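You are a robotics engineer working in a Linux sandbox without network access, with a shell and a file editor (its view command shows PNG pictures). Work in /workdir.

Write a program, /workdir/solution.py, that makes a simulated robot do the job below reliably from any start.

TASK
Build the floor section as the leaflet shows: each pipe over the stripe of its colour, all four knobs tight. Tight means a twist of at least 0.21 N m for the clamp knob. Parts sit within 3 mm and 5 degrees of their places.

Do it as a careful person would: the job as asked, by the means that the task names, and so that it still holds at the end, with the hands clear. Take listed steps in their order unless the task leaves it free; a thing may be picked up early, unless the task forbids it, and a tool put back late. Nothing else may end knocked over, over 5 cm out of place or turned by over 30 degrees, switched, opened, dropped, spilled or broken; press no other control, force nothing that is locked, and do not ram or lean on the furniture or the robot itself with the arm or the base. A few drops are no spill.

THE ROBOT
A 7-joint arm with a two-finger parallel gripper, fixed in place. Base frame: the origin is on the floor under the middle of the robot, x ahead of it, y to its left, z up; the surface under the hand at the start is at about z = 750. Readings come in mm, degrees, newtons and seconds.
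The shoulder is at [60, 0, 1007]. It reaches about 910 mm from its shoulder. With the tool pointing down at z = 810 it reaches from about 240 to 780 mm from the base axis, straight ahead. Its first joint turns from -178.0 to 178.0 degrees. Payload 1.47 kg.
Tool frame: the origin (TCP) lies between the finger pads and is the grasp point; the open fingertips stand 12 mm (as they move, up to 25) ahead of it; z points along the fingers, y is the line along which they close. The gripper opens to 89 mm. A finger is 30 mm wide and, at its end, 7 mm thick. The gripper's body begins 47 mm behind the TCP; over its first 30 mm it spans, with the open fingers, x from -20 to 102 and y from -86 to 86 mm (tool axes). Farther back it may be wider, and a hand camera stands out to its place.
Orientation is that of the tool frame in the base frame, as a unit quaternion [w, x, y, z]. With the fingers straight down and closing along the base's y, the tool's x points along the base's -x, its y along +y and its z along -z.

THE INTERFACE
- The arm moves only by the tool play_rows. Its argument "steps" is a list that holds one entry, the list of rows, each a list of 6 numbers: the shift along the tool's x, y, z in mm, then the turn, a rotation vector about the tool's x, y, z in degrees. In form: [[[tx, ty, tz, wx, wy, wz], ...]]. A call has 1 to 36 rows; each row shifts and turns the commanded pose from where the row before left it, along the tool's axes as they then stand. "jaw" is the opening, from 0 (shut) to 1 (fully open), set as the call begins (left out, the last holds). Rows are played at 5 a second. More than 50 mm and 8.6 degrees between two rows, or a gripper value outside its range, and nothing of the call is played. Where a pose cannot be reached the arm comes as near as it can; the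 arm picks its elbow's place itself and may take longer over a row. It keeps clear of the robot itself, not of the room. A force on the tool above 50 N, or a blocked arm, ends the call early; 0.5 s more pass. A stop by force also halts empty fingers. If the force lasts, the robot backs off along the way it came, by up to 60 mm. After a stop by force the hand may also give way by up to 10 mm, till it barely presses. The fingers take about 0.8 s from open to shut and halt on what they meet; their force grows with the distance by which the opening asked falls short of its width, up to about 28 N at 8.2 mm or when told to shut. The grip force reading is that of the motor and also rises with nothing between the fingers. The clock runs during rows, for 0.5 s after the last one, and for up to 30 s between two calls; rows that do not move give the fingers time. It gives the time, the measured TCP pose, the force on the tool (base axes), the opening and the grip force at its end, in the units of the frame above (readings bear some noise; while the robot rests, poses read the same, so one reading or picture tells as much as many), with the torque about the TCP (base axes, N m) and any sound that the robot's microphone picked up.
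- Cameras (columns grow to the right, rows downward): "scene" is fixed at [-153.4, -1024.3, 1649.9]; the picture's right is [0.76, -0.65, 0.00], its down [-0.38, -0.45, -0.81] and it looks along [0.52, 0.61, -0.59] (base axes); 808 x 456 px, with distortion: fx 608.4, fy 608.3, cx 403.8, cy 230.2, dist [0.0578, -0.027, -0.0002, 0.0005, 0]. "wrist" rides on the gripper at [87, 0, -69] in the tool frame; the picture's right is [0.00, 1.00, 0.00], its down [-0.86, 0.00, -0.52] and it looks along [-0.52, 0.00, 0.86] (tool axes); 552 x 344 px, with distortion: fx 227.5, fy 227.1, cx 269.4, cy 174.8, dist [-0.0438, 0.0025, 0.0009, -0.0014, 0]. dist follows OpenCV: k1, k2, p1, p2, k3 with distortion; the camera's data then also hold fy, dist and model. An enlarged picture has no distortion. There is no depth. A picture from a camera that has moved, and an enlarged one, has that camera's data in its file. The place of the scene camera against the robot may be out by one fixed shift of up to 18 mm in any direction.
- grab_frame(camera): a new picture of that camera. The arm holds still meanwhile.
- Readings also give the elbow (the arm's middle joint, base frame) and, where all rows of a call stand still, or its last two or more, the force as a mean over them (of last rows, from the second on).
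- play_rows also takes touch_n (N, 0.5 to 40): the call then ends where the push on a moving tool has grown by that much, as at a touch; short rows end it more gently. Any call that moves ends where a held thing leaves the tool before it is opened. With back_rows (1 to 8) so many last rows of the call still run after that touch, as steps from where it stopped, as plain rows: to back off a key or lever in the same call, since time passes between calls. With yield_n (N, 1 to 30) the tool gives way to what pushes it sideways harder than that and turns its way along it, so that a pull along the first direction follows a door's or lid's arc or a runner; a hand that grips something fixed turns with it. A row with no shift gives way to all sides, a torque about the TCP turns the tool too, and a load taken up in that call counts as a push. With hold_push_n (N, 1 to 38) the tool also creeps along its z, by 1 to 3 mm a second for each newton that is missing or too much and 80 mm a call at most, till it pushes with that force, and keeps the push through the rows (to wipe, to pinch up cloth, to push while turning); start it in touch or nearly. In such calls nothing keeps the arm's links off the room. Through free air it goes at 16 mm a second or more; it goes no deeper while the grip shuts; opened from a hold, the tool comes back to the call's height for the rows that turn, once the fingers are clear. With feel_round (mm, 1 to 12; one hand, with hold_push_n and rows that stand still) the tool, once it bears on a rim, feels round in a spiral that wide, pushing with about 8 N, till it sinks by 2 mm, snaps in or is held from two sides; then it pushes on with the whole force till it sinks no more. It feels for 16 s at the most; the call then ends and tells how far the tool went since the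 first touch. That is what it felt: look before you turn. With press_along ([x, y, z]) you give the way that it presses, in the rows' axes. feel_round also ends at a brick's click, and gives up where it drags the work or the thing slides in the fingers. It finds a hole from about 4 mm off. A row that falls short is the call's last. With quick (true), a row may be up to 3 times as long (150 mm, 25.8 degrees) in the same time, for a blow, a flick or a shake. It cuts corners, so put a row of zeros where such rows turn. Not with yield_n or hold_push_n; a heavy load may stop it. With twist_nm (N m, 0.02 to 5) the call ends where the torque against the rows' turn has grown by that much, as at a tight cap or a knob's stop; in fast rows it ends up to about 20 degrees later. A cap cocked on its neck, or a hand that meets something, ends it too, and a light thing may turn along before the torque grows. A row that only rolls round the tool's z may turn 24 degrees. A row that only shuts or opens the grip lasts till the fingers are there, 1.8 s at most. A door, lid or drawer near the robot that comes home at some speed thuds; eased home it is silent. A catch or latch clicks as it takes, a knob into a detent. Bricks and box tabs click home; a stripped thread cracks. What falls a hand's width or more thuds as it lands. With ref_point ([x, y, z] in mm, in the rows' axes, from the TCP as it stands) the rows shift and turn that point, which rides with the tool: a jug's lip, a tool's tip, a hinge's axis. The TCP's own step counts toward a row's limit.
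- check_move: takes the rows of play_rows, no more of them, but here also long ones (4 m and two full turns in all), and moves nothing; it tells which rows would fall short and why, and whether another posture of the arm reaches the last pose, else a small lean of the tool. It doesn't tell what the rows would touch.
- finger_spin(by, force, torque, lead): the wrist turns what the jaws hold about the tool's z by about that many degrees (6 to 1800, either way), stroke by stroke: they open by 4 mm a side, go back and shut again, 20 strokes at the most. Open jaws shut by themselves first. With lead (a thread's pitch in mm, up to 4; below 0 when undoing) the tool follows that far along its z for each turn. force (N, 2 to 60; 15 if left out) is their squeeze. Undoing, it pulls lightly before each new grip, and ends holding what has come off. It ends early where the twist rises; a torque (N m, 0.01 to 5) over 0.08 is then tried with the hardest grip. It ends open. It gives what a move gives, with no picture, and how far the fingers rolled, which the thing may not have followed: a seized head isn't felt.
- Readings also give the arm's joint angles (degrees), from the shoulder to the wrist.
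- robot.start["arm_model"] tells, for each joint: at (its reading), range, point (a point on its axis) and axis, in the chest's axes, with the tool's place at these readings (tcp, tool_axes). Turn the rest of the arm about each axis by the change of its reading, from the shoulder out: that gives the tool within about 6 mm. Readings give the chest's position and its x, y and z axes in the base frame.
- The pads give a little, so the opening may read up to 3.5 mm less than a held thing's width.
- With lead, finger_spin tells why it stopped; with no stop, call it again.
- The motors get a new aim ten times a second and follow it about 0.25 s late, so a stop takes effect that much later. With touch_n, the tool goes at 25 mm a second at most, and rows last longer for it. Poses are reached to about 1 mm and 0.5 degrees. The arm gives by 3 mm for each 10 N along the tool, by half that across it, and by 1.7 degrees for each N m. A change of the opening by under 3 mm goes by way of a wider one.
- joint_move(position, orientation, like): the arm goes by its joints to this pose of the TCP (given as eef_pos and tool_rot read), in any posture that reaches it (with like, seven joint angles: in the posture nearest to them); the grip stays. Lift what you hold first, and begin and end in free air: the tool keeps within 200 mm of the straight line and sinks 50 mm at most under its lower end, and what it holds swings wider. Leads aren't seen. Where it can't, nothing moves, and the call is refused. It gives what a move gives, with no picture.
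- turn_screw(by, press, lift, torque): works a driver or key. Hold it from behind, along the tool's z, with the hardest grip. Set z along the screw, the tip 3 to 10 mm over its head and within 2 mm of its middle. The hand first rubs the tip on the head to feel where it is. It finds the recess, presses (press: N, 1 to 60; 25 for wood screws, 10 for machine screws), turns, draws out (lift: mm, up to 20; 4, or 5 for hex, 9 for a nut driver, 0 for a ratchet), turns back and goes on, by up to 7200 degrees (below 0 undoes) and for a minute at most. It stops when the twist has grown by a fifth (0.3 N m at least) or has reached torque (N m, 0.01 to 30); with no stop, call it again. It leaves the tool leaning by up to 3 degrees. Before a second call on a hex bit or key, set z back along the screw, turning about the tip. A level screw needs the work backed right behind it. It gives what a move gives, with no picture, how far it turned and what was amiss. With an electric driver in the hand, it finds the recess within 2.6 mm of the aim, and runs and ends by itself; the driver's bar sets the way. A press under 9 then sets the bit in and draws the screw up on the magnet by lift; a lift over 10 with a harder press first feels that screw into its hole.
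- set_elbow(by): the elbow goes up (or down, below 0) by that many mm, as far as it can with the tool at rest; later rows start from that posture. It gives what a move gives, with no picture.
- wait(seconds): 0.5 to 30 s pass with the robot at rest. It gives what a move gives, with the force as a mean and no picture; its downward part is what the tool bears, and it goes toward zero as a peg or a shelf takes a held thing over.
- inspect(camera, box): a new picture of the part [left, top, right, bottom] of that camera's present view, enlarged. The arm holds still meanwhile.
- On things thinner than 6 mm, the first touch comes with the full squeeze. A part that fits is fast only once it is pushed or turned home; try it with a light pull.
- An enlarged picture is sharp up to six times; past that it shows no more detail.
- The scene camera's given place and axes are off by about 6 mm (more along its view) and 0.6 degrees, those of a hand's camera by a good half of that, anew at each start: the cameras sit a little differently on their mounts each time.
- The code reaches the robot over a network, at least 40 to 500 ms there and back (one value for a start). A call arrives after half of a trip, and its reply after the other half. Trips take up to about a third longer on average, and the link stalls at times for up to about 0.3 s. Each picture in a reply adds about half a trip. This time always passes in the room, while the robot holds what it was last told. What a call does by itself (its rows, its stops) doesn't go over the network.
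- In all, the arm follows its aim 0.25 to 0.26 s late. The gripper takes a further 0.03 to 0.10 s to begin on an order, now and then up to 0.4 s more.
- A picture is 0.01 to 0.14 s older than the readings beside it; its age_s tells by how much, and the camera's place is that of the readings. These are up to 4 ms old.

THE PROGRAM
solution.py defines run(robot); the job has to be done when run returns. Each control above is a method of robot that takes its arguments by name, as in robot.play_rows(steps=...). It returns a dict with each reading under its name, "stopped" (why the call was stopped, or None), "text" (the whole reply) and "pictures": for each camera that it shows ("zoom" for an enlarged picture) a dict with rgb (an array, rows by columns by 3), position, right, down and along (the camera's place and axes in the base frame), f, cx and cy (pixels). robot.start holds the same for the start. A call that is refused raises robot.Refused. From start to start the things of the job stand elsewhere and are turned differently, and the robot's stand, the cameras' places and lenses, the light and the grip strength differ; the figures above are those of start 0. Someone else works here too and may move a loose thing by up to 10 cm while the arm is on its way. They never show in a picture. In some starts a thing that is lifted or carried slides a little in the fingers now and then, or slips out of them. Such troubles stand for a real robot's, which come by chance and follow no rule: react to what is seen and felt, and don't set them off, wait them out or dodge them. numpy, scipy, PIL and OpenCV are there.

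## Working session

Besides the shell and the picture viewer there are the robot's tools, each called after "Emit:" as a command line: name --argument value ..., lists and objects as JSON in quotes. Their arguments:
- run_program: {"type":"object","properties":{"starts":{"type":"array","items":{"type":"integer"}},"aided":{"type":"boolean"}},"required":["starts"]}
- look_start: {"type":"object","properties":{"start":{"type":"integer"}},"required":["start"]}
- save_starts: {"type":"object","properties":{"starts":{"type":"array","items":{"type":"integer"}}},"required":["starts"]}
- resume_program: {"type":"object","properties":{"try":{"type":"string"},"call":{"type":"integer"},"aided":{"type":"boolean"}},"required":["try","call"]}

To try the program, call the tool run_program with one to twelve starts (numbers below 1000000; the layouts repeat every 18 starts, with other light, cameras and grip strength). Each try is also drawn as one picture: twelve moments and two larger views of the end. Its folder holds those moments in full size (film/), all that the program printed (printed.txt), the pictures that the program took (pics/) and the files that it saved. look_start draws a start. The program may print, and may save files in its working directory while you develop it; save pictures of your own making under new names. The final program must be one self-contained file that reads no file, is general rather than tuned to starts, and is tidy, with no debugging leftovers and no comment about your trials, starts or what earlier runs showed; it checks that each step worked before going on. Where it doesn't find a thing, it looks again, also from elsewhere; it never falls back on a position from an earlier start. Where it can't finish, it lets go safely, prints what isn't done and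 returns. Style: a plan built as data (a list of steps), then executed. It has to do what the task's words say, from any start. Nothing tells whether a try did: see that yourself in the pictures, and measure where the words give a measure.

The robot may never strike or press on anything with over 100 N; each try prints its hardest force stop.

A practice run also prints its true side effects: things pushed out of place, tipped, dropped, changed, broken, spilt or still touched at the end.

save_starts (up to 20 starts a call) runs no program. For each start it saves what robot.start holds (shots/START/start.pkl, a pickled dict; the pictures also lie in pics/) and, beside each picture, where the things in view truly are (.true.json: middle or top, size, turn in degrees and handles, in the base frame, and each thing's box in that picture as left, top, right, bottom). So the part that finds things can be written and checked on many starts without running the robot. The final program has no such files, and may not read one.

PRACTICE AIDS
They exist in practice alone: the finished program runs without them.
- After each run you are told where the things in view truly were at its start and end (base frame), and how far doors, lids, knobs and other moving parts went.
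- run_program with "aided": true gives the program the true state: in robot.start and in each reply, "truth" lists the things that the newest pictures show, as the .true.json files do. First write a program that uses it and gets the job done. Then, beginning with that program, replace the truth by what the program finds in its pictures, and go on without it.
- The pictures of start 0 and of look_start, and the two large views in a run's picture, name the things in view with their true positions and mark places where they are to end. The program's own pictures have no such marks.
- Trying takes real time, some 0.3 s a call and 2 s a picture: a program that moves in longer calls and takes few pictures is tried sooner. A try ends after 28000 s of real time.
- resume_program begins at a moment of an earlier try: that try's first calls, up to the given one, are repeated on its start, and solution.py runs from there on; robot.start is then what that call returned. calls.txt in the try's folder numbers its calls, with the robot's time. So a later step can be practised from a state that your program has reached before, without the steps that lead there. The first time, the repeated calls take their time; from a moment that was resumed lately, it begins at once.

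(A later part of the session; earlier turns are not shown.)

```bash
cd /workdir && cat src/30_parts.py src/33_colour.py
```

```text
# ----------------------------------------------------------------------------- the kit

TABLE = 750.0  # roughly; the true height is felt
BASE_THICKNESS = 26.0
STUD_HEIGHT = 91.0
JOIST_ROWS = (-125.0, 0.0, 125.0)
HOLES = [(x, y) for x in JOIST_ROWS for y in (60.0, -60.0)]
BATTEN_ROWS = (68.0, -68.0)
STUDS = [(x, y) for y in BATTEN_ROWS for x in (-60.0, 60.0)]
STRIPE_ROWS = (-18.0, 18.0)  # red, blue


def cylinder(radius, half, chamfer=0.0):
    return np.vstack([ring(r, s * z) for r, z in ((radius, half - chamfer), (radius - chamfer, half)) for s in (-1, 1)])


def knob_rim(z, inset=0.0):
    angle = np.radians(np.add.outer(np.arange(0, 360, 60), [-14, -7, 0, 7, 14]).ravel())
    radius = np.tile([15.9, 16.75, 17.0, 16.75, 15.9], 6) - inset
    return np.c_[radius * np.cos(angle), radius * np.sin(angle), 0 * angle + z]


def turned(*vectors):
    """The pose after these turns, each about the axes that the one before has left."""
    return frame(rotation=functools.reduce(np.matmul, map(turn, vectors), np.eye(3)))


def faces(lines, *poses):
    return [line.placed(pose) for pose in poses for line in lines]


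def slab(x, y, z, *tints):
    return Line(rectangle(-x, x, -y, y, z), *tints)


def bores(radius, z, middles):
    return [Line(ring(radius, z, middle, 16)[::-1]) for middle in middles]


def stripes(*tints):
    return [Line(rectangle(-100, 100, y - 6, y + 6, 0), tint, tint) for y, tint in zip(STRIPE_ROWS, tints)]


AS_IT_IS, OVER = turned(), turned([180, 0, 0])
SIDES = turned([90, 0, 0]), turned([0, 0, 180], [90, 0, 0])
ENDS = turned([0, 90, 0]), turned([0, -90, 0])
RESTS = AS_IT_IS, OVER, *SIDES, *ENDS

STRIPES = Look(stripes(RUDDY, BLUISH), spacing=3.0)
BASE = Look(stripes(-GREEN, -GREEN) + [slab(150, 95, 0, PALE)] + bores(6.2, 0, HOLES))
STUD_TOPS = [Line(ring(3, STUD_HEIGHT, middle, 12), ANY, ANY) for middle in STUDS]
HOLE = Look([Line(ring(6.2, -2, count=32)[::-1])])  # in the axes of a seated dowel
LEAFLET = Look(bodies=[np.array([[x, y, z] for x, z in ((0, 0), (150, 260)) for y in (-210, 210)], float)], tint=BLUISH)

JOIST_TOP = [Line(rectangle(a, b, -18.7, 18.7, 31.5), PALE, PALE) for a, b in ((-92.4, -26.6), (-9.4, 9.4), (26.6, 92.4))]
JOIST_SIDE = Line(np.array([[x, y, 19] for x, y in [
    (-92.5, -31), (92.5, -31), (92.5, 31), (26.6, 31), (26.6, 14.5), (9.4, 14.5), (9.4, 31),
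    (-9.4, 31), (-9.4, 14.5), (-26.6, 14.5), (-26.6, 31), (-92.5, 31), (-92.5, -31)]]))
JOIST_FACES = (JOIST_TOP + faces([JOIST_SIDE], *SIDES) + faces([slab(31, 18.7, 93)], *ENDS)
               + faces([slab(92.4, 18.7, 31.5)] + bores(6.2, 31.5, [(-60, 0), (60, 0)]), OVER))
GUARD_TOP = [slab(39.8, 21.6, 9.25, ANY, ANY)]
GUARD_LEGS = [Line(rectangle(x, x + 12, y, y + 1.5, 9.25)) for x in (-40, 28) for y in (-21.6, 20.1)]
GUARD_BODIES = [corners((-40, -22, 7.25), (40, 22, 9.25))] + [corners((x, y, -9.25), (x + 12, y + 2, 7.25))
                                                              for x in (-40, 28) for y in (-22, 20)]
GUARD_END = Line(np.array([[x, y, 40] for x, y in [(-9.25, -21.6), (9.25, -21.6), (9.25, -20.1), (-7.75, -20.1), (-7.75, 20.1),
                                                   (9.25, 20.1), (9.25, 21.6), (-9.25, 21.6), (-9.25, -21.6)]]))
GUARD_FACES = (GUARD_TOP + faces([slab(39.8, 21.6, -7.75)] + GUARD_LEGS, OVER)
               + faces([GUARD_END], ENDS[0], turned([0, 0, 180]) @ ENDS[0]))
BATTEN_TOP = [slab(149.7, 24.75, 9, RUDDY)] + bores(5.5, 9, [(-60, 0), (60, 0)])
BATTEN_FACES = faces(BATTEN_TOP, AS_IT_IS, OVER) + faces([slab(149.7, 8.75, 25)], *SIDES)
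KNOB_BODIES = [np.vstack([knob_rim(9.6, 1.5), knob_rim(8.1), knob_rim(-1.2), knob_rim(-2.6, 1.5)]), cylinder(10, 4) - 6 * UP]
KNOB_RING = [Line(ring(6.2, 10, count=20), PALE, PALE), Line(ring(4.05, 10, count=12)[::-1], PALE, PALE)]


@dataclass(eq=False)
class Kind:
    """A kind of part. Its axes: z up as it stands in the section, x along its greatest width."""
    name: str
    size: tuple
    shade: tuple            # (tint, least, most): its colour against the table's
    look: Look              # as it stands upright
    all_round: Look = None  # as it lies any way, if that is another
    strips: tuple = ()      # its long faces: (width, their height over its middle, its turn when they face up)
    round: bool = False     # about its z
    depth: float = 12.0     # how far the fingertips reach down its sides
    offsets: tuple = (0,)   # where along it the fingers may take hold, the best first
    entry: float = 18.0     # how far above its seat it first meets the section
    drop: float = 0.0       # how far above its seat it may be let go
    rolls: tuple = (0,)     # how far the hand may roll about its x to take it
    ends: tuple = ()        # the offsets that serve when it has fallen over, if those are others
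    stopover: tuple = ()    # the turn from upright in which it is set down if one move can't right it

    def box(self, pose, margin=0.0):
        half = np.divide(self.size, 2) + margin
        return (Rod if self in PIPES else Box)(pose, -half, half)

    def points(self):
        """Points on its outside."""
        return np.vstack(self.bodies if self.round else [shell(body.min(axis=0), body.max(axis=0), 8) for body in self.bodies])

    def bodies(self):
        """The convex pieces that it is made of, the main one first."""
        half = np.divide(self.size, 2)
        return GUARD_BODIES if self is GUARD else self.look.bodies or [corners(-half, half)]

    def skin(self):
        """Points spread evenly over its faces, and their normals, each as long as half the area that it stands for."""
        hulls, random, count = [ConvexHull(body) for body in self.bodies], np.random.default_rng(0), 120
        triangles = np.concatenate([hull.points[hull.simplices] for hull in hulls])
        areas = np.linalg.norm(np.cross(triangles[:, 1] - triangles[:, 0], triangles[:, 2] - triangles[:, 0]), axis=1) / 2
        chosen = random.choice(len(areas), 30 * count, p=areas / areas.sum())
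        points = (random.dirichlet([1, 1, 1], len(chosen))[..., None] * triangles[chosen]).sum(axis=1)
        normals = np.concatenate([hull.equations[:, :3] for hull in hulls])[chosen]
        order = np.lexsort([points[:, np.argmax(self.size)], np.abs(normals).argmax(axis=1)])[15::30]
        return points[order], normals[order] * areas.sum() / count / 2

    def twins(self, pose):
        """The pose, and those in which the part has much the same outline."""
        flip = frame([0, 0, np.ptp(self.bodies[0][:, 2]) + 2 * self.bodies[0][:, 2].min()]) @ OVER
        spins = [AS_IT_IS, turned([0, 0, 30])] if self is KNOB else [AS_IT_IS]
        return [pose @ side @ spin for side in ([AS_IT_IS, flip] if self in (JOIST, GUARD, KNOB) else [AS_IT_IS]) for spin in spins]

    def plain(self, pose):
        """Of the poses that are all one for this kind, the one that is nearest to upright."""
        if self in (DOWEL, BATTEN) and pose[2, 2] < 0:
            pose = pose @ OVER
        if self in PIPES:
            return pose @ turned([math.degrees(math.atan2(-pose[2, 1], pose[2, 2])), 0, 0])
        if self is DOWEL or (self is KNOB and abs(pose[2, 2]) < 0.95):
            spin, step = math.degrees(math.atan2(pose[2, 1], pose[2, 0])), 60 if self is KNOB else 1e-6
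            return pose @ turned([0, 0, spin - wrap(spin - 90, step) - 90])
        return pose

    def turns(self):
        """The turns after which it sits in the same way."""
        yaws = range(0, 360, 15 if self.round else 180)
        return [turned([0, 0, yaw], [flip, 0, 0]) for flip in ((0, 180) if self in (DOWEL, BATTEN) else (0,)) for yaw in yaws]


DOWEL = Kind("dowel", (10, 10, 40), (WOODY, 0.2, 1.3), Look(bodies=[cylinder(4.8, 20, 1)], tint=WOODY, spacing=2.0),
             strips=[(9.6, 0, ENDS[0])], round=True, depth=17, offsets=(11, -11, 0, 18, -18), drop=7)
JOIST = Kind("joist", (186, 38, 63), (WOODY, 0.03, 0.7), Look(JOIST_TOP, tint=PALE), Look(JOIST_FACES, either=True, spacing=5.0),
             strips=[(37.4, 31.5, AS_IT_IS), (37.4, 31.5, OVER), (62, 19, SIDES[0]), (62, 19, turned([-90, 0, 0]))],
             depth=28, offsets=(0, 35, -35, 65, -65), entry=22, stopover=(0, 90, 0))
RED_PIPE, BLUE_PIPE = PIPES = [
    Kind(name, (320, 16, 16), (tint, 0.6, 9), Look(bodies=[cylinder(8, 160)[:, ::-1]], tint=tint, spacing=3.0),
         strips=[(16, 0, AS_IT_IS)], offsets=(74, -74, 48, -48, 140, -140), entry=17, rolls=(0, 12, -12, 24, -24))
    for name, tint in (("red pipe", RUDDY), ("blue pipe", BLUISH))]
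GUARD = Kind("guard", (80, 44, 18.5), (WOODY, -1, 0.3), Look(GUARD_TOP, either=True, spacing=3.0),
             Look(GUARD_FACES, either=True, spacing=3.0), strips=[(43.2, 9.25, AS_IT_IS), (43.2, -7.75, OVER)],
             depth=5, offsets=(0, 20, -20), entry=17, drop=2.5, ends=(32, -32), stopover=(0, 88, 0))
BATTEN = Kind("batten", (300, 50, 18), (RUDDY, 0.2, 1.0), Look(BATTEN_TOP, tint=RUDDY, spacing=5.0),
              Look(BATTEN_FACES, either=True, spacing=5.0), strips=[(49.5, 9, AS_IT_IS), (17.5, 25, SIDES[0])],
              offsets=(0, 25, -25, 90, -90), entry=28, stopover=(55, 0, 0))
KNOB = Kind("knob", (33, 33, 20), (LIGHT, -9, -0.4), Look(KNOB_RING, KNOB_BODIES, -LIGHT, spacing=2.0),
            round=True, entry=10, drop=7.5, stopover=(90, 0, 0))
KIT = {RED_PIPE: 1, BLUE_PIPE: 1, JOIST: 3, BATTEN: 2, GUARD: 3, KNOB: 4, DOWEL: 6}

# The dowel holder and the pipe rest: their blocks, measured from the middle of their tops, and their other lines.
FIXTURES = [([((-92, -18, -20), (92, 18, 0))], bores(5.8, 0, [(x, 0) for x in range(-75, 76, 30)])),
            ([((-102, -6, -16), (102, 6, -11))] + [((x - 8, low, -16), (x + 8, high, 0)) for x in (-110, 110)
                                                   for low, high in ((-40, -33), (-13.5, 13.5), (33, 40))], [])]


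@dataclass(eq=False)
class Part:
    kind: Kind
    pose: np.ndarray
    sure: bool = True  # whether it was seen clearly

    def box(self, margin=0.0):
        return self.kind.box(self.pose, margin)

    def upright(self):
        return self.pose[2, 2] > 0.995

    def look(self):
        return self.kind.look if self.upright() else self.kind.all_round or self.kind.look

    def lies_under(self, box):
        half, rising = np.multiply(self.kind.size, 0.38), np.abs(self.pose[2, :3]).argmax()
        low, high = -half, half.copy()
        low[rising] = high[rising] = self.kind.size[rising] / 2 * np.sign(self.pose[2, rising])
        top = apply(self.pose, shell(low, high, 8))
        return min(box.distance(top + UP * rise).min() for rise in range(0, 60, 10)) < -1.5


@dataclass(eq=False)
class Step:
    """Does one thing with the part that belongs in a seat, a pose in the axes of the base's top face."""
    action: str
    name: str
    kind: Kind = None
    seat: np.ndarray = None


def leaflet_plan():
    """The steps of the leaflet, in its order."""
    stages = [(DOWEL, [level([x, y, 2]) for x, y in HOLES]),
              (JOIST, [level([x, 0, 31.5], 90) for x in JOIST_ROWS]),
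              (RED_PIPE, [level([0, STRIPE_ROWS[0], 54])]),
              (BLUE_PIPE, [level([0, STRIPE_ROWS[1], 54])]),
              (GUARD, [level([x, 0, 56], 90) for x in JOIST_ROWS]),
              (BATTEN, [level([0, y, 72]) for y in BATTEN_ROWS]),
              (KNOB, [level([x, y, 91]) for x, y in STUDS])]
    steps = []
    for kind, seats in stages:
        steps += [Step("fit", f"{kind.name} {number}", kind, seat) for number, seat in enumerate(seats, 1)]
        steps += [Step("inspect", "pipes and guards")] * (kind is GUARD)
    steps += [Step("tighten", step.name, step.kind, step.seat) for step in steps if step.kind is KNOB]
    return steps + [Step("inspect", "the section")]

# ----------------------------------------------------------------------------- telling things by their colours

class Palette:
    """The colours that each material showed in the survey, as histograms over brightness and two hues."""
    SHAPE = (18, 96, 96)

    def __init__(self):
        self.shares = {}

    def learn(self, views, scene):
        things, samples, random = scene.things(), collections.defaultdict(list), np.random.default_rng(0)
        cells = np.array([(x, y, scene.floor) for x in range(100, 900, 8) for y in range(-750, 850, 8)])
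        for view in views:
            for material, box in things:
                if view.shows(box.pose[:3, 3]):
                    points = apply(box.pose, random.uniform(-0.7, 0.7, (200, 3)) * box.half)
                    others = [other for _, other in things if other is not box]
                    samples[material].append(view.colour(points)[~hidden(view.eye, points, others)])
            bare = cells[np.isfinite(view.colour(cells)[:, 0])]
            bare = bare[~hidden(view.eye, bare, [Box(box.pose, -box.half - 3, box.half + 3) for _, box in things])]
            for material, chosen in (("table", scene.on_table(bare)), ("beyond", ~scene.on_table(bare))):
                samples[material] += [view.colour(bare[chosen])] if chosen.any() else []
        for material, colours in samples.items():
            colours = np.concatenate(colours)
            bins = self.bins(colours[np.isfinite(colours[:, 0])])
            counts = np.bincount(bins, minlength=math.prod(self.SHAPE)).reshape(self.SHAPE) / max(len(bins), 1)
            self.shares[material] = (0.75 * gaussian_filter(counts, 1) + 0.25 * gaussian_filter(counts, (3, 1.6, 1.6))).ravel()

    def share(self, material, bins):
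        return self.shares[material][bins] if material in self.shares else 0.0

    def bins(self, colours):
        colours = np.nan_to_num(colours)
        light, hues = colours.mean(axis=-1, keepdims=True) * 5.5 - 13.5, np.arcsinh(2 * np.diff(colours)) * 25 + 54
        return np.ravel_multi_index(np.moveaxis(np.concatenate([light, hues], axis=-1).astype(int), -1, 0), self.SHAPE, mode="clip")


class Evidence:
    """What the colours in the views say for (1) or against (-1) a part of one kind, beside the things that are known."""

    def __init__(self, views, scene, kind, *without):
        self.scene, self.kind, self.things = scene, kind, scene.things(*without)
        self.points, self.faces = kind.skin
        self.maps = {view: self.mapped(view) for view in views if kind in scene.palette.shares}

    def mapped(self, view):
        """For every second pixel, its vote and how far its ray gets before it meets a known thing."""
        scene, share, colours = self.scene, self.scene.palette.share, np.log(view.image[::2, ::2]) / GAMMA
        bins, blank = scene.palette.bins(colours), np.isnan(colours[..., 0])
        spots = np.stack(np.meshgrid(*(2 * np.arange(count) for count in bins.shape[::-1])), axis=-1)
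        rays, ground = view.rays(spots), view.ground(spots, scene.floor)
        depth = np.linalg.norm(ground - view.eye, axis=-1) * ~blank
        known, bare, telling = np.zeros(bins.shape), ~blank, ~blank
        for material, box in self.things:
            way, radius = box.pose[:3, 3] - view.eye, length(box.half) + 4
            near = rays @ way > (math.sqrt(way @ way - radius ** 2) if length(way) > radius else -math.inf)
            outer, inner = (box.entry(view.eye, rays[near], margin) for margin in (2, -2))
            known[near] = np.maximum(known[near], np.isfinite(outer) * share(material, bins[near]))
            depth[near] = np.minimum(depth[near], inner)
            bare[near] &= np.isinf(inner) | (material not in ("base", JOIST, BATTEN))
            telling[near] &= np.isinf(outer) | (material != "leaflet")
        known = np.maximum(known, bare * np.maximum(share("table", bins), ~scene.on_table(ground) * share("beyond", bins)))
        odds = np.log((share(self.kind, bins) + 1e-5) / (known + 1e-4))
        votes = np.sign(odds) * np.clip((np.abs(odds) - 0.7) / 2, 0, 1) * telling
        return np.dstack([cv2.GaussianBlur(votes, (0, 0), 0.8), depth]).astype(np.float32)

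    def votes(self, view, points):
        """The votes on the points, and which of them the view shows."""
        found = sample(self.maps[view], view.project(points) / 2)
        seen = np.linalg.norm(points - view.eye, axis=-1) < found[..., 1] + 2
        return np.where(seen, found[..., 0], 0), seen

    def cover(self, views, rotations, places):
        """For each pose, the sum of the votes over the part's silhouettes, and their area."""
        points, total, area = (self.points @ rotations.transpose(0, 2, 1) + places[:, None]).astype(np.float32), 0, 0
        for view in views:
            weights = np.abs((unit(view.eye - places)[:, None] @ rotations)[:, 0] @ self.faces.T)
            votes, seen = self.votes(view, points)
            total, area = total + (weights * votes).sum(axis=1), area + (weights * seen).sum(axis=1)
        return total, area

    def fill(self, views, pose):
        """The mean vote on the part at that pose; it counts for less where little of it is seen."""
        if not self.maps:
            return 0.2
        if self.kind is GUARD and abs(pose[2, 0]) > 0.98:  # on end, it mirrors what stands round it
            return 0.01
        total, area = self.cover(views, pose[None, :3, :3], pose[None, :3, 3])
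        return float(np.sum(total) / (np.sum(area) + 0.1 * np.linalg.norm(self.faces, axis=1).sum()))

    def patches(self, chart, most):
        """Clouds of points in space on which the views agree, the clearest first."""
        _, width, size = sorted(self.kind.size)
        step = 4 if size < 100 else 6
        lines = [np.arange(a, b, step) for a, b in zip([*chart.low, self.scene.floor + 3], [*chart.high, self.scene.floor + 135])]
        grid, total, count = np.stack(np.meshgrid(*lines), axis=-1).astype(np.float32), 0, 0
        for view in self.maps:
            votes, seen = self.votes(view, grid)
            total, count = total + votes, count + seen
        volume = np.maximum(total / (count + 1.5), 0) ** 2
        smooth, random = gaussian_filter(volume, width / 3 / step), np.random.default_rng(0)
        for _ in range(most):
            peak = np.unravel_index(smooth.argmax(), smooth.shape)
            if smooth[peak] < 0.01:
                return
            distance = np.linalg.norm((grid - grid[peak]) * [1, 1, 0.6], axis=-1)
            weights = volume[distance < 0.4 * size + 5] ** 2
            yield random.choice(grid[distance < 0.4 * size + 5], 3000, p=weights / weights.sum()).astype(float)
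            smooth[distance < 0.6 * size + 10] = 0

    def climb(self, views, cloud):
        """The poses that cover the most votes: many are tried through the cloud, and the best are improved step by step."""
        random, count, size = np.random.default_rng(0), len(cloud), np.array(self.kind.size)
        rests = np.array([rest[:3, :3] for rest in RESTS[:6 if size.max() < 200 else 4]])
        leans = random.normal(0, 22, (count, 3)) * [1, 1, 0] * (random.random((count, 1)) < 0.5)
        rotations = turns(leans) @ turns(random.uniform(0, 360, (count, 1)) * UP) @ random.choice(rests, count)
        places = cloud - (rotations @ random.choice(0.7 * self.points, count)[..., None])[..., 0]
        rotations, places = rotations[:, None], places[:, None]
        degrees = np.degrees(3 / np.sqrt(size @ size - size ** 2))  # that move its outside by about 1 mm
        for stride, kept in zip(np.geomspace(6 + size.max() / 30, 0.6, 25), np.geomspace(60, 8, 25).astype(int)):
            places[..., 2] -= np.minimum((rotations[..., 2, :] @ self.points.T).min(axis=-1) + places[..., 2] - self.scene.floor, 0)
            scores = self.cover(views, rotations.reshape(-1, 3, 3), places.reshape(-1, 3))[0].reshape(places.shape[:2])
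            lines = np.argsort(-scores.max(axis=1))[:kept]
            rotations, places = (values[lines, scores.argmax(axis=1)[lines]][:, None] for values in (rotations, places))
            steps = random.normal(0, stride, (kept, 720 // kept, 6)) * (random.random((kept, 720 // kept, 6)) < 0.45)
            steps[:, 0] = 0
            rotations, places = rotations @ turns(steps[..., 3:] * degrees), places + (rotations @ steps[..., :3, None])[..., 0]
        return list(map(frame, places[:, 0], rotations[:, 0]))
```

```bash
cd /workdir && cat src/35_find.py
```

```text
# ----------------------------------------------------------------------------- finding things

class Chart:
    """A grid over a part of the table, in which views are laid over one another."""

    def __init__(self, views, low, high, screens=(), step=2.0):
        self.views, self.low, self.high, self.screens, self.step = views, low, high, screens, step
        self.xy = np.stack(np.meshgrid(np.arange(low[0], high[0], step), np.arange(low[1], high[1], step)), axis=-1)

    def covers(self, pose):
        return bool((pose[:2, 3] > self.low).all() and (pose[:2, 3] < self.high).all())

    def cells(self, z):
        return np.dstack([self.xy, z + 0 * self.xy[..., 0]])

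    def layers(self, z, tint):
        """For each view, how strong each cell would be in the tint if it were at the height z."""
        cells = self.cells(z)
        for view in self.views:
            layer = sample(view.tinted(tint), view.project(cells))
            seen = np.isfinite(layer)
            seen[seen] = ~hidden(view.eye, cells[seen], self.screens)
            yield np.where(seen, layer, np.nan)

    def peaks(self, score, apart_by, least, most):
        """The highest cells, so many mm apart."""
        score, size = np.nan_to_num(score).astype(np.float32), 2 * round(apart_by / self.step) + 1
        tops = np.argwhere((score >= cv2.dilate(score, np.ones((size, size)))) & (score > least))
        return sorted(map(tuple, tops), key=lambda cell: -score[cell])[:most]

    def slopes(self, z, tint, power):
        """The direction of the edges at the height z as a complex number, the mean of all views."""
        total, count = 0, 0
        for layer in self.layers(z, tint):
            along_y, along_x = np.gradient(cv2.GaussianBlur(layer, (0, 0), 0.8))
            slope = along_x + 1j * along_y
            seen, slope = np.isfinite(slope), np.nan_to_num(slope)
            total, count = total + (slope / (np.abs(slope) + FAINT * 0.6)) ** power, count + seen
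        return total / np.maximum(count, 1)

    def matches(self, look, z, period, most):
        """The best level poses at the height z for the lines of `look`, which repeat after a turn by `period`."""
        points, tints, power = look.marks[0], look.marks[3], 2 if look.either else 1
        spots, inward = points[:, 0] + 1j * points[:, 1], -look.outward[:, 0] - 1j * look.outward[:, 1]
        margin, (rows, columns) = int(np.abs(spots).max() / self.step) + 2, self.xy.shape[:2]
        fields = [(np.pad(self.slopes(z, tint, power).astype(np.complex64), margin), (tints == tint).all(axis=1))
                  for tint in np.unique(tints, axis=0)]
        best, best_yaw = np.full((rows, columns), -1.0, np.float32), np.zeros((rows, columns))
        for yaw in np.arange(0, period, math.degrees(1.5 / margin)):
            spin, score = np.exp(1j * math.radians(yaw)), np.zeros((rows, columns), np.float32)
            for values, chosen in fields:
                for cell, normal in zip(np.round(spots[chosen] * spin / self.step), (inward[chosen] * spin) ** power):
                    x, y = int(cell.real) + margin, int(cell.imag) + margin
                    window = values[y:y + rows, x:x + columns]
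                    score += window.real * np.float32(normal.real) + window.imag * np.float32(normal.imag)
            best_yaw[score > best] = yaw
            best = np.maximum(best, score)
        return [level([*self.xy[cell], z], best_yaw[cell]) for cell in self.peaks(best / len(points), 12, 0.1, most)]

    def blobs(self, z, tint, radius):
        """The points at the heights z where a patch of about that radius stands out in the tint, the clearest first."""
        total, count = 0, 0
        for layer in self.layers(z, tint):
            seen, size = np.isfinite(layer).astype(np.float32), 0.65 * radius / self.step
            inner, outer = (cv2.GaussianBlur(np.nan_to_num(layer), (0, 0), blur) / cv2.GaussianBlur(seen, (0, 0), blur).clip(1e-3)
                            for blur in (size, 2 * size))
            total, count = total + seen * (inner - outer), count + seen
        cells = self.cells(z)
        return np.reshape([cells[cell] for cell in self.peaks(total / np.maximum(count, 1), radius, 0.012, 400)], (-1, 3))


def clarity(view, ends):
    """How clearly the view shows an edge along each of the lines; NaN where it can't tell."""
    spots = view.project(ends[:, :1] + (ends[:, 1:] - ends[:, :1]) * np.linspace(0.1, 0.9, 8)[:, None])
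    normals = unit(spots[:, -1:] - spots[:, :1])[..., ::-1] * [1, -1]
    step = Look(either=True).contrast(view, spots, normals, None, 1.5)
    seen = np.isfinite(step).sum(axis=1)
    return np.nansum(step / (step + 3 * FAINT), axis=1) / np.where(seen > 3, seen, np.nan)


def matched_edges(one, two):
    """The lines in space that would explain a straight edge in each of the two views."""
    rays = [view.rays(view.segments) for view in (one, two)]
    planes = [unit(np.cross(pair[:, 0], pair[:, 1])) for pair in rays]
    i, j = np.nonzero(np.abs(planes[0] @ planes[1].T - 0.74) < 0.25)  # neither the same plane nor opposed

    def cut(view, pairs, other, normals):
        reach = (normals @ (other.eye - view.eye))[:, None] / ((pairs * normals[:, None]).sum(axis=2) + 1e-9)
        return view.eye + pairs * reach.clip(0, 2000)[..., None]

    first, second = cut(one, rays[0][i], two, planes[1][j]), cut(two, rays[1][j], one, planes[0][i])
    way = first[:, 1:] - first[:, :1]
    shares = (((second - first[:, :1]) * way).sum(axis=2) / ((way ** 2).sum(axis=2) + 1e-9)).clip(0, 1)
    shared = (shares[:, 1] - shares[:, 0]) * np.linalg.norm(way[:, 0], axis=1)
    return (first[:, :1] + way * shares[..., None])[shared > 12]


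def between_edges(ends, worth, width, size):
    """The strips of that width and at most that size that lie between two of the lines.

    Gives, the worthiest first, the pose of each and how far along it the middle of the whole may lie.
    """
    ways, middles = unit(ends[:, 1] - ends[:, 0]), ends.mean(axis=1)
    spans = np.linalg.norm(ends[:, 1] - ends[:, 0], axis=1)
    i, j = np.nonzero(np.triu(np.abs(ways @ ways.T) > 0.99, 1))
    x = unit(ways[i] * spans[i, None] ** 2 + ways[j] * (spans[j] ** 2 * np.sign((ways[i] * ways[j]).sum(axis=1)))[:, None])
    along = ((np.concatenate([ends[i], ends[j]], axis=1) - middles[i, None]) * x[:, None]).sum(axis=2)
    across = middles[j] - middles[i] - x * along[:, 2:].mean(axis=1, keepdims=True)
    slack = size - np.ptp(along, axis=1)
    fits = (np.abs(np.linalg.norm(across, axis=1) - width) < 2.2 + width / 40) & (slack > -6)
    for k in sorted(np.flatnonzero(fits), key=lambda k: -worth[i[k]] * worth[j[k]]):
        z = unit(np.cross(x[k], across[k]))
        z = z if z[2] > 0 else -z
        middle = middles[i[k]] + across[k] / 2 + x[k] * (along[k].min() + along[k].max()) / 2
        yield frame(middle, np.c_[x[k], np.cross(z, x[k]), z]), max(slack[k], 0) / 2 + 3


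def flattened(pose):
    """The pose, turned till the steepest of its axes is vertical."""
    rising = np.abs(pose[2, :3]).argmax()
    axis = pose[:3, rising] * np.sign(pose[2, rising])
    return frame(pose[:3, 3], turn(unit(np.cross(axis, UP)) * math.degrees(math.acos(min(axis[2], 1)))) @ pose[:3, :3])


def table_like(colours):
    """Which of the colours, given against the table's, could be the table in light or shade."""
    return (np.abs(colours @ WOODY) < 0.16) & (colours @ LIGHT > -0.65)


class Finder:
    """Finds parts in a set of views, beside what the scene already holds."""

    def __init__(self, views, scene, *without):
        self.views, self.scene, self.screens = views, scene, scene.boxes(*without)

    def near(self, point, most=4):
        """The views that show the point best: steeply and closely."""
        def merit(view):
            return view.scale(point) * unit(view.eye - point)[2] ** 4
        return sorted((view for view in self.views if view.shows(point)), key=merit, reverse=True)[:most]

    def rated(self, ends, sources):
        """The lines that could be edges of a part, and their worth: their length, as far as other views bear them out."""
        heights = ends[..., 2] - self.scene.floor
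        ends = ends[((heights > 0) & (heights < 200)).all(axis=1) & (np.abs(unit(ends[:, 1] - ends[:, 0])[:, 2]) < 0.75)]
        for view in sources:
            ends = ends[~hidden(view.eye, ends.mean(axis=1), self.screens)]
        if not len(ends):
            return ends, np.zeros(0)
        votes = np.array([np.where(hidden(view.eye, ends.mean(axis=1), self.screens), np.nan, clarity(view, ends))
                          for view in self.views if view not in sources] + [np.full(len(ends), 0.3)])
        return ends, np.nanmean(votes, axis=0) ** 2 * np.linalg.norm(ends[:, 1] - ends[:, 0], axis=1)

    def edges(self):
        """Lines in space that two views show, with their worth."""
        found = [self.rated(matched_edges(*pair), pair) for pair in itertools.combinations(self.views, 2)
                 if pair[0].shows(pair[1].ground(pair[1].centre, self.scene.floor))]
        return [np.concatenate(column) for column in zip((np.zeros((0, 2, 3)), np.zeros(0)), *found)]

    def slid(self, kind, pose, slack):
        """The fit of a part that may lie anywhere within the slack along its length."""
        spans = np.eye(6)[np.argmax(kind.size)] * slack
        return locate(self.near(pose[:3, 3]), kind.all_round or kind.look, pose, spans, [2] * 6, pose[:3, :3], self.screens,
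                      [3, 3, 3, 6, 3, 3])

    def flat_fits(self, kind, chart, strip, z):
        """Fits of the part as it would lie at the level z with that face up."""
        width, height, turn_up = strip
        size = max(kind.size)
        face = Look([slab(size / 2, width / 2, 0, kind.look.tint)], either=kind.look.either, spacing=1 + size / 40)
        poses = chart.matches(face, z + height - apply(turn_up, kind.points())[:, 2].min(), 180, 10 + 2 * KIT[kind])
        return [self.slid(kind, pose @ frame([0, 0, -height]) @ turn_up, size / 8) for pose in poses
                if clearance(pose[None, :3, 3], self.screens)[0] > 0]

    def leaning_fits(self, kind, chart):
        """Fits of the part with one of its long faces between two edges in space."""
        ends, worth = self.edges
        middles, fits = ends.mean(axis=1), []
        free = np.flatnonzero(((middles[:, :2] > chart.low) & (middles[:, :2] < chart.high)).all(axis=1)
                              & (clearance(middles, self.screens, 3) > 2))
        best = free[np.argsort(-worth[free])[:1200]]
        for width, height, turn_up in kind.strips:
            kept = []
            for pose, slack in itertools.islice(between_edges(ends[best], worth[best], width, max(kind.size)), 1500):
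                if not height:
                    pose = kind.plain(pose @ turn_up) @ inverse(turn_up)
                if len(kept) < 25 and not any(
                        (np.abs((pose[:3, :3] * other[:3, :3]).sum(axis=0)) > [0.997, 0.98, 0]).all()
                        and (np.abs(apply(inverse(other), pose[:3, 3])) < [reach, 4, 5]).all() for other, reach in kept):
                    kept.append((pose, slack))
            fits += [self.slid(kind, pose @ frame([0, 0, -height]) @ turn_up, slack) for pose, slack in kept]
        return fits

    def dowel_fits(self, chart):
        """Fits of standing dowels, at patches of their size and colour."""
        points = chart.blobs(self.scene.level_under(chart.cells(self.scene.floor)) + 20, WOODY, 5)
        points = [point for point in points[clearance(points, self.screens) > 3] if self.coloured(DOWEL, frame(point))]
        return [locate(self.near(point), DOWEL.look, frame(point), [8, 8, 0, 0, 0, 0], [1] * 6, screens=self.screens)
                for point in points[:60]]

    def knob_fits(self, chart, z):
        """Fits of knobs at the dark discs above the level z."""
        discs = [pose for pose in chart.matches(Look([Line(ring(15.5, 0), -LIGHT)]), z + 15, 1, 60)
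                 if clearance(pose[None, :3, 3], self.screens)[0] > 3 and self.coloured(KNOB, pose)]
        upright = sorted((locate(self.near(disc[:3, 3]), KNOB.look, shifted(disc, -5 * UP), [12, 12, 0, 0, 0, 15], [2, 2, 1, 1, 1, 15],
                                 screens=self.screens) for disc in discs[:20]), key=Fit.merit, reverse=True)
        return upright + [fit for best in upright[:5] for fit in self.tumbled(KNOB, best.pose[:3, 3])]

    def colour_poses(self, kind, chart, evidence, most):
        """Poses that cover the patches of the part's colour."""
        axis, poses = 2 if kind.round else 0, []
        for cloud in evidence.patches(chart, most + 2):
            kept = []
            for pose in evidence.climb(self.near(cloud.mean(axis=0), 5), cloud):
                if not any(length((pose - other)[:3, 3]) < 3 and abs(pose[:3, axis] @ other[:3, axis]) > 0.98 for other in kept):
                    kept.append(pose)
            poses += [twin for pose in kept[:3] for twin in kind.twins(pose)]
        return poses

    def edge_fits(self, kind, chart):
        """Lists of fits, for the likeliest ways to rest first."""
        if kind is DOWEL:
            yield self.dowel_fits(chart)
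        if kind is KNOB:
            for rise in (0, BASE_THICKNESS, 55, 85, 105):
                yield self.knob_fits(chart, self.scene.floor + rise)
        for strip, z in itertools.product(kind.strips, self.scene.levels(kind)):
            yield self.flat_fits(kind, chart, strip, z)
        if kind.strips:
            yield self.leaning_fits(kind, chart)
        if kind is GUARD:
            yield [self.slid(kind, pose @ frame([0, 0, -40]) @ ENDS[1], 2) for z in self.scene.levels(kind)
                   for pose in chart.matches(Look([GUARD_END], spacing=2.0), z + 80, 360, 6)]

    def guesses(self, kind, chart, evidence, most):
        """Lists of rough poses: by colour, if the part's is known, and then by edges."""
        if evidence.maps:
            yield self.colour_poses(kind, chart, evidence, most)
        for fits in self.edge_fits(kind, chart):
            fits = [fit for fit in fits if fit.support > 0.35 and (kind is GUARD or self.coloured(kind, fit.pose))]
            yield [fit.pose for fit in sorted(fits, key=Fit.merit, reverse=True)[:8 + 4 * most]]

    def tumbled(self, kind, point):
        """The fits of a knob at about that point, for the ways it could be turned that match best."""
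        views, shifts = self.near(point), lattice([6, 6, 6, 0, 0, 0], [3] * 6)
        tried = []
        for tilt, step in ((0, 360), (25, 60), (50, 30), (90, 30), (135, 45), (180, 360)):
            for yaw, spin in itertools.product(range(0, 360, step), (0, 30)):
                pose = frame(point) @ turned([0, 0, yaw], [0, tilt, 0], [0, 0, spin])
                scores = sweep(views, kind.look, pose, shifts, 2, screens=self.screens)
                tried.append((scores.max(), nudged(pose, shifts[scores.argmax()])))
        tried.sort(key=lambda item: -item[0])
        poses = [pose for _, pose in tried[:3]] + [next(pose for _, pose in tried if pose[2, 2] * sign > 0.99) for sign in (1, -1)]
        return [settle(views, kind.look, pose, [3, 3, 3, 12, 12, 20], 3, pose[:3, :3], self.screens) for pose in poses]

    def refit(self, part, span=4.0):
        """The fit of a part that may have been shifted and turned a little on its support."""
        swing = 30 if part.kind is KNOB else min(20, math.degrees(1.5 * span / max(part.kind.size[:2])))
        if part.kind is DOWEL:
            swing = 0 if abs(part.pose[2, 2]) > 0.9 else 15
        return locate(self.near(part.pose[:3, 3]), part.look(), part.pose, [span, span, 0, 0, 0, swing],
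                      [span / 4, span / 4, 1, 1, 1, max(swing / 6, 0.3)], screens=self.screens)

    def finished(self, kind, pose):
        """The exact fit from a rough pose; it is level where the part lies flat on the table or the base."""
        views, look, fit = self.near(pose[:3, 3]), kind.all_round or kind.look, Fit(pose, 0, 0)
        for reach in (3, 2):
            fit = settle(views, look, fit.pose, [3, 3, 3, 6, 4, 4], reach, fit.pose[:3, :3], self.screens)
        pose = kind.plain(fit.pose)
        flat = flattened(pose)
        gap = apply(flat, kind.points())[:, 2].min() - self.scene.level_under(pose[:3, 3])
        if abs(gap) < 4 and np.abs(apply(flat, kind.points()) - apply(pose, kind.points())).max() < 5:
            levelled = self.refit(Part(kind, shifted(flat, -gap * UP)), 2)
            if levelled.support > fit.support - 0.1:
                return Fit(levelled.pose, max(levelled.support, fit.support), fit.count)
        return Fit(pose, fit.support, fit.count)

    def coloured(self, kind, pose):
        """Whether the views show the part's colour at the pose."""
        tint, least, most = kind.shade
        inside = apply(pose, np.outer(np.linspace(-0.4, 0.4, 9), np.diag(kind.size)[np.argmax(kind.size)]))
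        shades = np.concatenate([np.zeros(0)] + [
            (view.colour(inside) - view.brightness() - self.scene.table_colour)[~hidden(view.eye, inside, self.screens)] @ tint
            for view in self.near(pose[:3, 3])])
        shades = shades[np.isfinite(shades)]
        return len(shades) > 0 and least < np.median(shades) < most

    def possible(self, kind, fit):
        """Whether the part rests on something there, cuts into nothing and doesn't owe its edges to another thing."""
        points, middle = apply(fit.pose, kind.points()), apply(fit.pose, kind.bodies[0].mean(axis=0))
        if not self.scene.on_table(middle, 120):
            return False
        height, gap = points[:, 2].min() - self.scene.floor, clearance(points, self.screens).min()
        if fit.support > 0.8 and fit.fill > 0.25:
            return points[self.scene.on_table(points), 2].min(initial=middle[2]) > self.scene.floor - 5
        edges = apply(fit.pose, (kind.all_round or kind.look).edges(self.near(fit.pose[:3, 3])[0], fit.pose)[0])
        borrowed = np.sum(clearance(edges, self.screens) < 0.3) > 0.45 * len(edges) and fit.fill < 0.25
        return height > -5 and gap > -12 and min(height, gap) < 14 and clearance(middle[None], self.screens)[0] > 0 and not borrowed

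    def credible(self, kind, fit, others):
        """Whether the fit is good enough, and is not one of those other parts once more."""
        if fit.score() < 0.68 or fit.fill <= 0 or fit.count <= 20 or not self.near(fit.pose[:3, 3]):
            return False
        shared = np.mean(clearance(apply(fit.pose, kind.skin[0]), [part.box() for part in others]) < 1.5)
        return shared < 0.4 and self.possible(kind, fit)

    def judged(self, fit, evidence):
        fit.fill = evidence.fill(self.near(fit.pose[:3, 3], 5), fit.pose)
        return fit

    def find(self, kind, chart, most, hints=()):
        """Up to so many parts of that kind on the chart. Sure ones are taken at once, doubtful ones at the end."""
        parts, fits, evidence = [], [], Evidence(self.views, self.scene, kind)

        def accept(least):
            for fit in sorted(fits, key=Fit.rank, reverse=True):
                if len(parts) < most and fit.support > least and self.credible(kind, fit, self.scene.placed(kind) + parts):
                    parts.append(Part(kind, fit.pose, fit.support > 0.8 and fit.pose[2, 2] > 0.995))
                    parts[-1].fit = fit
                    self.screens = self.screens + [parts[-1].box(1)]

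        for poses in itertools.chain([hints], self.guesses(kind, chart, evidence, most)):
            for pose in poses:
                fits.append(self.judged(self.finished(kind, pose), evidence))
                fits[-1].support -= 0.1 * sum(other.kind is kind and other.box().distance(fits[-1].pose[:3, 3]) < 0
                                              for other in self.scene.refuted)
            accept(0.88)
            if len(parts) == most:
                break
        accept(0.5)
        self.fits = fits
        return parts

    def fixture(self, blocks, lines, chart):
        """Boxes round the fixture that is made of these blocks, if the views show it."""
        look = Look([Line(rectangle(low[0], high[0], low[1], high[1], high[2]), RUDDY) for low, high in blocks] + lines, spacing=3.0)
        fits = [locate(self.near(pose[:3, 3]), look, pose, [6, 6, 0, 0, 0, 2], [1.5, 1.5, 1, 1, 1, 1], screens=self.screens)
                for pose in chart.matches(look, self.scene.floor - blocks[0][0][2], 180, 8)]
        best = max(fits, key=Fit.merit, default=None)
        self.fit = best
        return [Box(best.pose, *block) for block in blocks] if best and best.support > 0.6 else []
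```

```bash
cd /workdir && cat exp/sm.py exp/drop.py exp/d1.py exp/log.py; python3 exp/sm.py 024 36 44
```

```text
# compact story of a run: python3 exp/sm.py NNN [starts]
import sys,glob,re
for d in sorted(glob.glob(f'/workdir/runs/{sys.argv[1]}_start*'),key=lambda s:int(s.split('start')[1])):
    if len(sys.argv)>2 and d.split('start')[1] not in sys.argv[2:]: continue
    out=[]; nrev=0; last=None
    for l in open(d+'/log.txt'):
        m=re.match(r'#(\d+) t(\d+) (\w+) (.*)',l)
        if not m: continue
        n,t,w,r=m.groups()
        if w=='review': nrev+=1; continue
        if w=='DROPPED': s='DROP '+re.sub(r'\.\d','',r)
        elif w=='set_down': s='set'
        elif w=='PRINT' and r.endswith(': done'):
            if last is None: continue
            s='OK '+r[4:-6]
        elif w=='PRINT' and 'harness' not in r:
            s=re.sub(r'stopped in row \d+: the held thing left the tool.*','SLIP',r)[:60].replace('the part','part').replace('fit ','')
        else: continue
        if nrev: out.append(f'{nrev}rev'); nrev=0
        if out and out[-1].endswith(s): continue
        out.append(f'#{n} {s}'); last=None if s.startswith('OK') else 1
    print('==',d.split('/')[-1],f't{t}','; '.join(out))

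# ---- practice harness: lets go of a part at a random row of its carry
import random as _random
_drop={'plan':{},'left':None,'rng':None}
_play=Arm.play
def _dplay(s,poses,opening=None,**o):
    b=_spy.b
    if b and b.rig.held and _drop['left'] is not None and not o and opening is None:
        if _drop['left']<len(poses):
            k=_drop['left']; _drop['left']=None; r=_drop['rng']
            if k>0 and not _play(s,poses[:k]): return False
            here=s.aim; low=apply(here,b.planner.load)[:,2].min()-b.scene.floor
            amount=min(1,low/80)*(3 if max(b.rig.held.kind.size)>100 else 12)
            _play(s,between(here,here@frame(rotation=turn([r.uniform(-12,12)*min(1,low/80),r.uniform(-amount,amount),0])),9))
            _play(s,[s.aim]*4,min(89,s.opening+r.choice([3.2,5,12])))
            _play(s,between(s.aim,shifted(here,UP*25),12)+[shifted(here,UP*25)]*2,0)
            s.lately=shifted(here,[r.gauss(0,35),r.gauss(0,35),0])
            _spy.say(f'DROPPED {b.rig.held.kind.name} from {(here@b.rig.held.pose)[:3,3]}')
            s.stopped='harness: the held thing left the tool'
            return False
        _drop['left']-=len(poses)
    return _play(s,poses,opening,**o)
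Arm.play=_dplay
_take=Builder.take
def _dtake(s,move):
    if _drop['rng'] is None: _drop['rng']=_random.Random(str(s.rig.robot.start['eef_pos'])+str(s.rig.focal)+_SEED)
    _drop['left']=None; r=_drop['rng']; step=_drop.get('step')
    if step and step.name not in _drop['plan'] and move.part.kind is step.kind:
        _drop['plan'][step.name]=1
        if r.random()<_CHANCE(step):
            try: n=len(s.planner.route(s.planner.raised(move.grip.on(move.part.pose)),s.planner.raised(move.target@move.grip.pose)))
            except Trouble: n=6
            _drop['left']=r.randint(4,7+n)
    _take(s,move)
Builder.take=_dtake
_fit=Builder.fit
def _dfit(s,step):
    _drop['step']=step
    try: return _fit(s,step)
    finally: _drop['left']=None
Builder.fit=_dfit
_exec=Builder.execute
def _dexec(s,plan):
    for _ in range(_SKIP+1):
        _exec(s,plan)
        if not s.undone(plan): break
        print('SKIPPED',s.undone(plan)[0].name); s.passed.add(s.undone(plan)[0])
Builder.execute=_dexec

_SEED='d'; _SKIP=0; ATTEMPTS=10
_CHANCE=lambda step: {DOWEL:0.2,JOIST:0.25,GUARD:0.3,BATTEN:0.25,KNOB:0.25}.get(step.kind,0.25)
_pr=print
def print(*a):
    _pr(*a) if 'SKIPPED' in str(a[0]) or __import__('sys').exc_info()[0] not in (None,Trouble) or 'Not done' in str(a[0]) else _spy.say('PRINT '+' '.join(map(str,a)))

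# ---- development logging
import re, time as _time, pickle as _pickle
np.set_printoptions(suppress=True,linewidth=200,precision=1)
_STD=('clock','eef_pos','tool_rot','force','moment','opening','grasp_force','joint angles','elbow','chest position','chest axes',"joints allow a turn about the tool's z of",'mean force')
class _Spy:
    def __init__(s,robot): s.r=robot; s.start=robot.start; s.Refused=robot.Refused; s.n=0; s.pic=0; s.clock=0; s.truth=None; s.f=open('log.txt','w'); s.b=None; s.state={}
    def __getattr__(s,name):
        def call(**k):
            s.n+=1
            try: r=getattr(s.r,name)(**k)
            except s.Refused as e:
                s.say(f'REFUSED {name} {e}'); raise
            s.clock=r.get('clock',s.clock)
            if name=='inspect':
                s.pic+=1; s.truth=r.get('truth'); b=s.b; sc=b.scene
                P=lambda ps:[(p.kind.name,p.pose.copy()) for p in ps]
                s.state[s.n]=dict(eef=b.arm.pose[:3,3].copy(),op=b.arm.opening,mount=b.rig.mount,err=b.rig.mount_error,base=None if sc.base is None else sc.base.copy(),floor=sc.floor,colour=sc.table_colour,
                    leaflet=[(x.pose,x.half) for x in sc.leaflet],loose=P(sc.loose),built=P(sc.built.values()),fixtures=[(x.pose,x.half) for x in sc.fixtures],taken=[(x.pose,x.half) for x in sc.taken],missed=list(sc.missed),outline=sc.table_outline,held=P([b.rig.held] if b.rig.held else []),truth=s.truth)
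                _pickle.dump(s.state,open('state.pkl','wb'))
            else:
                extra=[l.replace("the force on the tool changed by as much as was asked; the commanded pose now lies on the row's line, as far along as the tool got",'TOUCH') for l in r['text'].split('\n') if l.split(':')[0] not in _STD and 'stops so far' not in l and not l.startswith('truth')]
                o={a:b for a,b in k.items() if a not in('steps','position','orientation','like')}
                s.f.write(f"   #{s.n} t{s.clock:.0f} {name} {len(k['steps'][0]) if 'steps' in k else ''} {o} {r['eef_pos']} F{r['force']} op{r['opening']} g{r['grasp_force']} {str(extra or '')[:400]}\n"); s.f.flush()
            return r
        return call
    def say(s,t): s.f.write(f'#{s.n} t{s.clock:.0f} {t}\n'); s.f.flush()
_spy=None
def _tw(T): return np.r_[T[:3,3],turn_of(T[:3,:3])]
def _wrap(cls,name,fmt,always=False):
    old=getattr(cls,name)
    def new(self,*a,**k):
        before=_spy.b and _spy.b.rig.held; r=None; ok=False
        if always: self.debug=None
        try:
            r=old(self,*a,**k); ok=True
            return r
        finally:
            if ok or (always and self.debug):
                _spy.before=before
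                try: _spy.say(f'{name} '+fmt(self,r,*a,**k))
                except Exception as e: _spy.say(f'{name} logfail {e!r}')
    setattr(cls,name,new)
_print=print
def print(*a):
    import sys,traceback
    e=sys.exc_info()[1]
    if e is not None and not isinstance(e,(Trouble,_spy.Refused)): _spy.say('CRASH '+traceback.format_exc()); a=('CRASH',str(e)[:60])
    _spy.say('PRINT '+' '.join(map(str,a)))
    if not str(a[0]).endswith(': done'): _print(f'#{_spy.n} t{_spy.clock:.0f}',*a)
def _parts(ps): return ' | '.join(f'{p.kind.name} {p.pose[:3,3]} y{yaw_of(p.pose):.0f} t{math.degrees(math.acos(np.clip(p.pose[2,2],-1,1))):.0f} {p.fit.support if hasattr(p,"fit") else -1:.2f}'+_true(p.kind,p.pose) for p in ps)
_rev=Scene.review
def _review(s,views,chart,*a):
    before=list(s.loose); built=set(s.built); t=_time.process_time(); _rev(s,views,chart,*a)
    _spy.say(f'review {len(views)} views at {np.add(chart.low,chart.high)/2} r{(chart.high[0]-chart.low[0])/2:.0f} {_time.process_time()-t:.0f}s GONE {[(p.kind.name,p.pose[:3,3].round().tolist()) for p in before if p not in s.loose]} UNBUILT {[x.name for x in built-set(s.built)]} NEW {_parts([p for p in s.loose if p not in before])} MISSING {[k.name for k in KIT if s.missing(k)]}')
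Scene.review=_review
def _true(kind,P):
    T=[t for t in _spy.truth or [] if t['name'].endswith(kind.name)]
    if not T: return ''
    t=min(T,key=lambda t:length(P[:3,3]-t['centre'])); return f" TRUE-est {t['centre']-P[:3,3]} tilt {t['tilt']}"
def _hold(s,r,*a):
    still,slid,moved=s.debug; H=_spy.before.pose; T=s.arm.pose
    f=lambda F:f'{F.support:.2f} {(inverse(T)@F.pose)[:3,3]-H[:3,3]} r{turn_of((inverse(T)@F.pose)[:3,:3]@H[:3,:3].T)[1]:.1f}'
    return f'{_spy.before.kind.name} still {f(still)} slid {f(slid)} {"MOVED" if moved else ""}'+_true(_spy.before.kind,T@H)
_wrap(Surveyor,'take_stock',lambda s,r,v:f'fixtures {len(s.scene.fixtures)} '+re.sub(' TRUE[^|]*',' ',_parts(s.scene.loose)))
_wrap(Builder,'aim_at',lambda s,r,m:f'{m.part.kind.name} sup {s.debug.support:.2f} n {s.debug.count}',True)
_wrap(Scene,'seat_fit',lambda s,r,st,v,*a:f'{st.name} views {len(v)} sup {r.support:.2f} n {r.count} d {_tw(inverse(s.base@st.seat)@r.pose)[[0,1,5]]}')
_sd=Builder.set_down
def _s2(s,spot): _spy.say(f'set_down at {_tw(spot)} tool {s.arm.chain.polar(spot@inverse(s.rig.held.pose))}'); _sd(s,spot)
Builder.set_down=_s2
_wrap(Surveyor,'calibrate_camera',lambda s,r,o:f'{s.rig.mount_error.round(2).tolist()} base {_tw(s.scene.base)}')
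_wrap(Surveyor,'track_base',lambda s,r,*a,**k:f'{r} {np.r_[s.scene.base[:2,3],yaw_of(s.scene.base)].round(2).tolist()}')
_wrap(Builder,'take',lambda s,r,m:f'{m.part.kind.name} at {_tw(m.part.pose)} cost {m.cost:.1f} held {_tw(s.rig.held.pose)}'+_true(m.part.kind,m.part.pose))
_wrap(Builder,'check_hold',_hold,True)
_wrap(Arm,'home_in',lambda s,r,g:f'{_tw(inverse(g)@s.pose).round(2).tolist()} aim {_tw(inverse(g)@s.aim)}')
_peck=Builder.peck
def _p(s,g,k):
    if k is DOWEL: _spy.say(f'mark {s.debug[0].support:.2f} n {s.debug[0].count} {(s.debug[0].pose-s.debug[1])[:2,3]}')
    return _peck(s,g,k)
Builder.peck=_p
Builder.note=lambda s,t:_spy.say(t)
_init=Builder.__init__
def _i(s,r): _init(s,r); _spy.b=s; s.failures=(Exception,)
Builder.__init__=_i
_run=run
def run(robot):
    global _spy
    _spy=_Spy(robot); t=_time.process_time()
    _run(_spy)
    _print('calls',_spy.n,'pics',_spy.pic,'clock',_spy.clock,'cpu',round(_time.process_time()-t))
== 024_start36 t1793 #70 DROP dowel from [617  81 912]; 2rev; #104 set; #136 OK dowel 1; #237 DROP dowel from [586 -66 912]; 2rev; #269 set; 1rev; #323 OK dowel 6; #333 DROP joist from [541 166 899]; 2rev; #375 OK joist 1; 2rev; #416 joist 3: the hand can't get at part; 2rev; #437 joist 3: the hand can't get at part; 2rev; #457 joist 3: the hand can't get at part; 2rev; #477 joist 3: the hand can't get at part; 1rev; #487 joist 3: the hand can't get at part; 3rev; #546 joist 3: no such part is to be seen; 3rev; #606 joist 3: no such part is to be seen; 3rev; #668 joist 3: no such part is to be seen; 3rev; #727 joist 3: no such part is to be seen; 3rev; #787 joist 3: no such part is to be seen; #787 SKIPPED joist 3; #788 Not done: red pipe 1, blue pipe 1, guard 1, 
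== 024_start44 t1274 #69 DROP dowel from [586  57 912. ]; 2rev; #114 OK dowel 1; #239 joist 1: SLIP; 1rev; #272 OK joist 1; #304 DROP joist from [544 278 866]; 4rev; #355 set; 1rev; #383 joist 3: part is not to be made out in the fingers; #384 set; 1rev; #412 joist 3: part is not to be made out in the fingers; #413 set; 1rev; #443 joist 3: part is not to be made out in the fingers; #444 set; 1rev; #475 joist 3: part is not to be made out in the fingers; #476 set; 1rev; #505 joist 3: part is not to be made out in the fingers; #506 set; 1rev; #535 joist 3: part is not to be made out in the fingers; #536 set; 1rev; #562 joist 3: SLIP; 2rev; #597 joist 3: part is not to be made out in the fingers; #598 set; 1rev; #617 SKIPPED joist 3; #618 Not done: red pipe 1, blue pipe 1, guard 1, 
```

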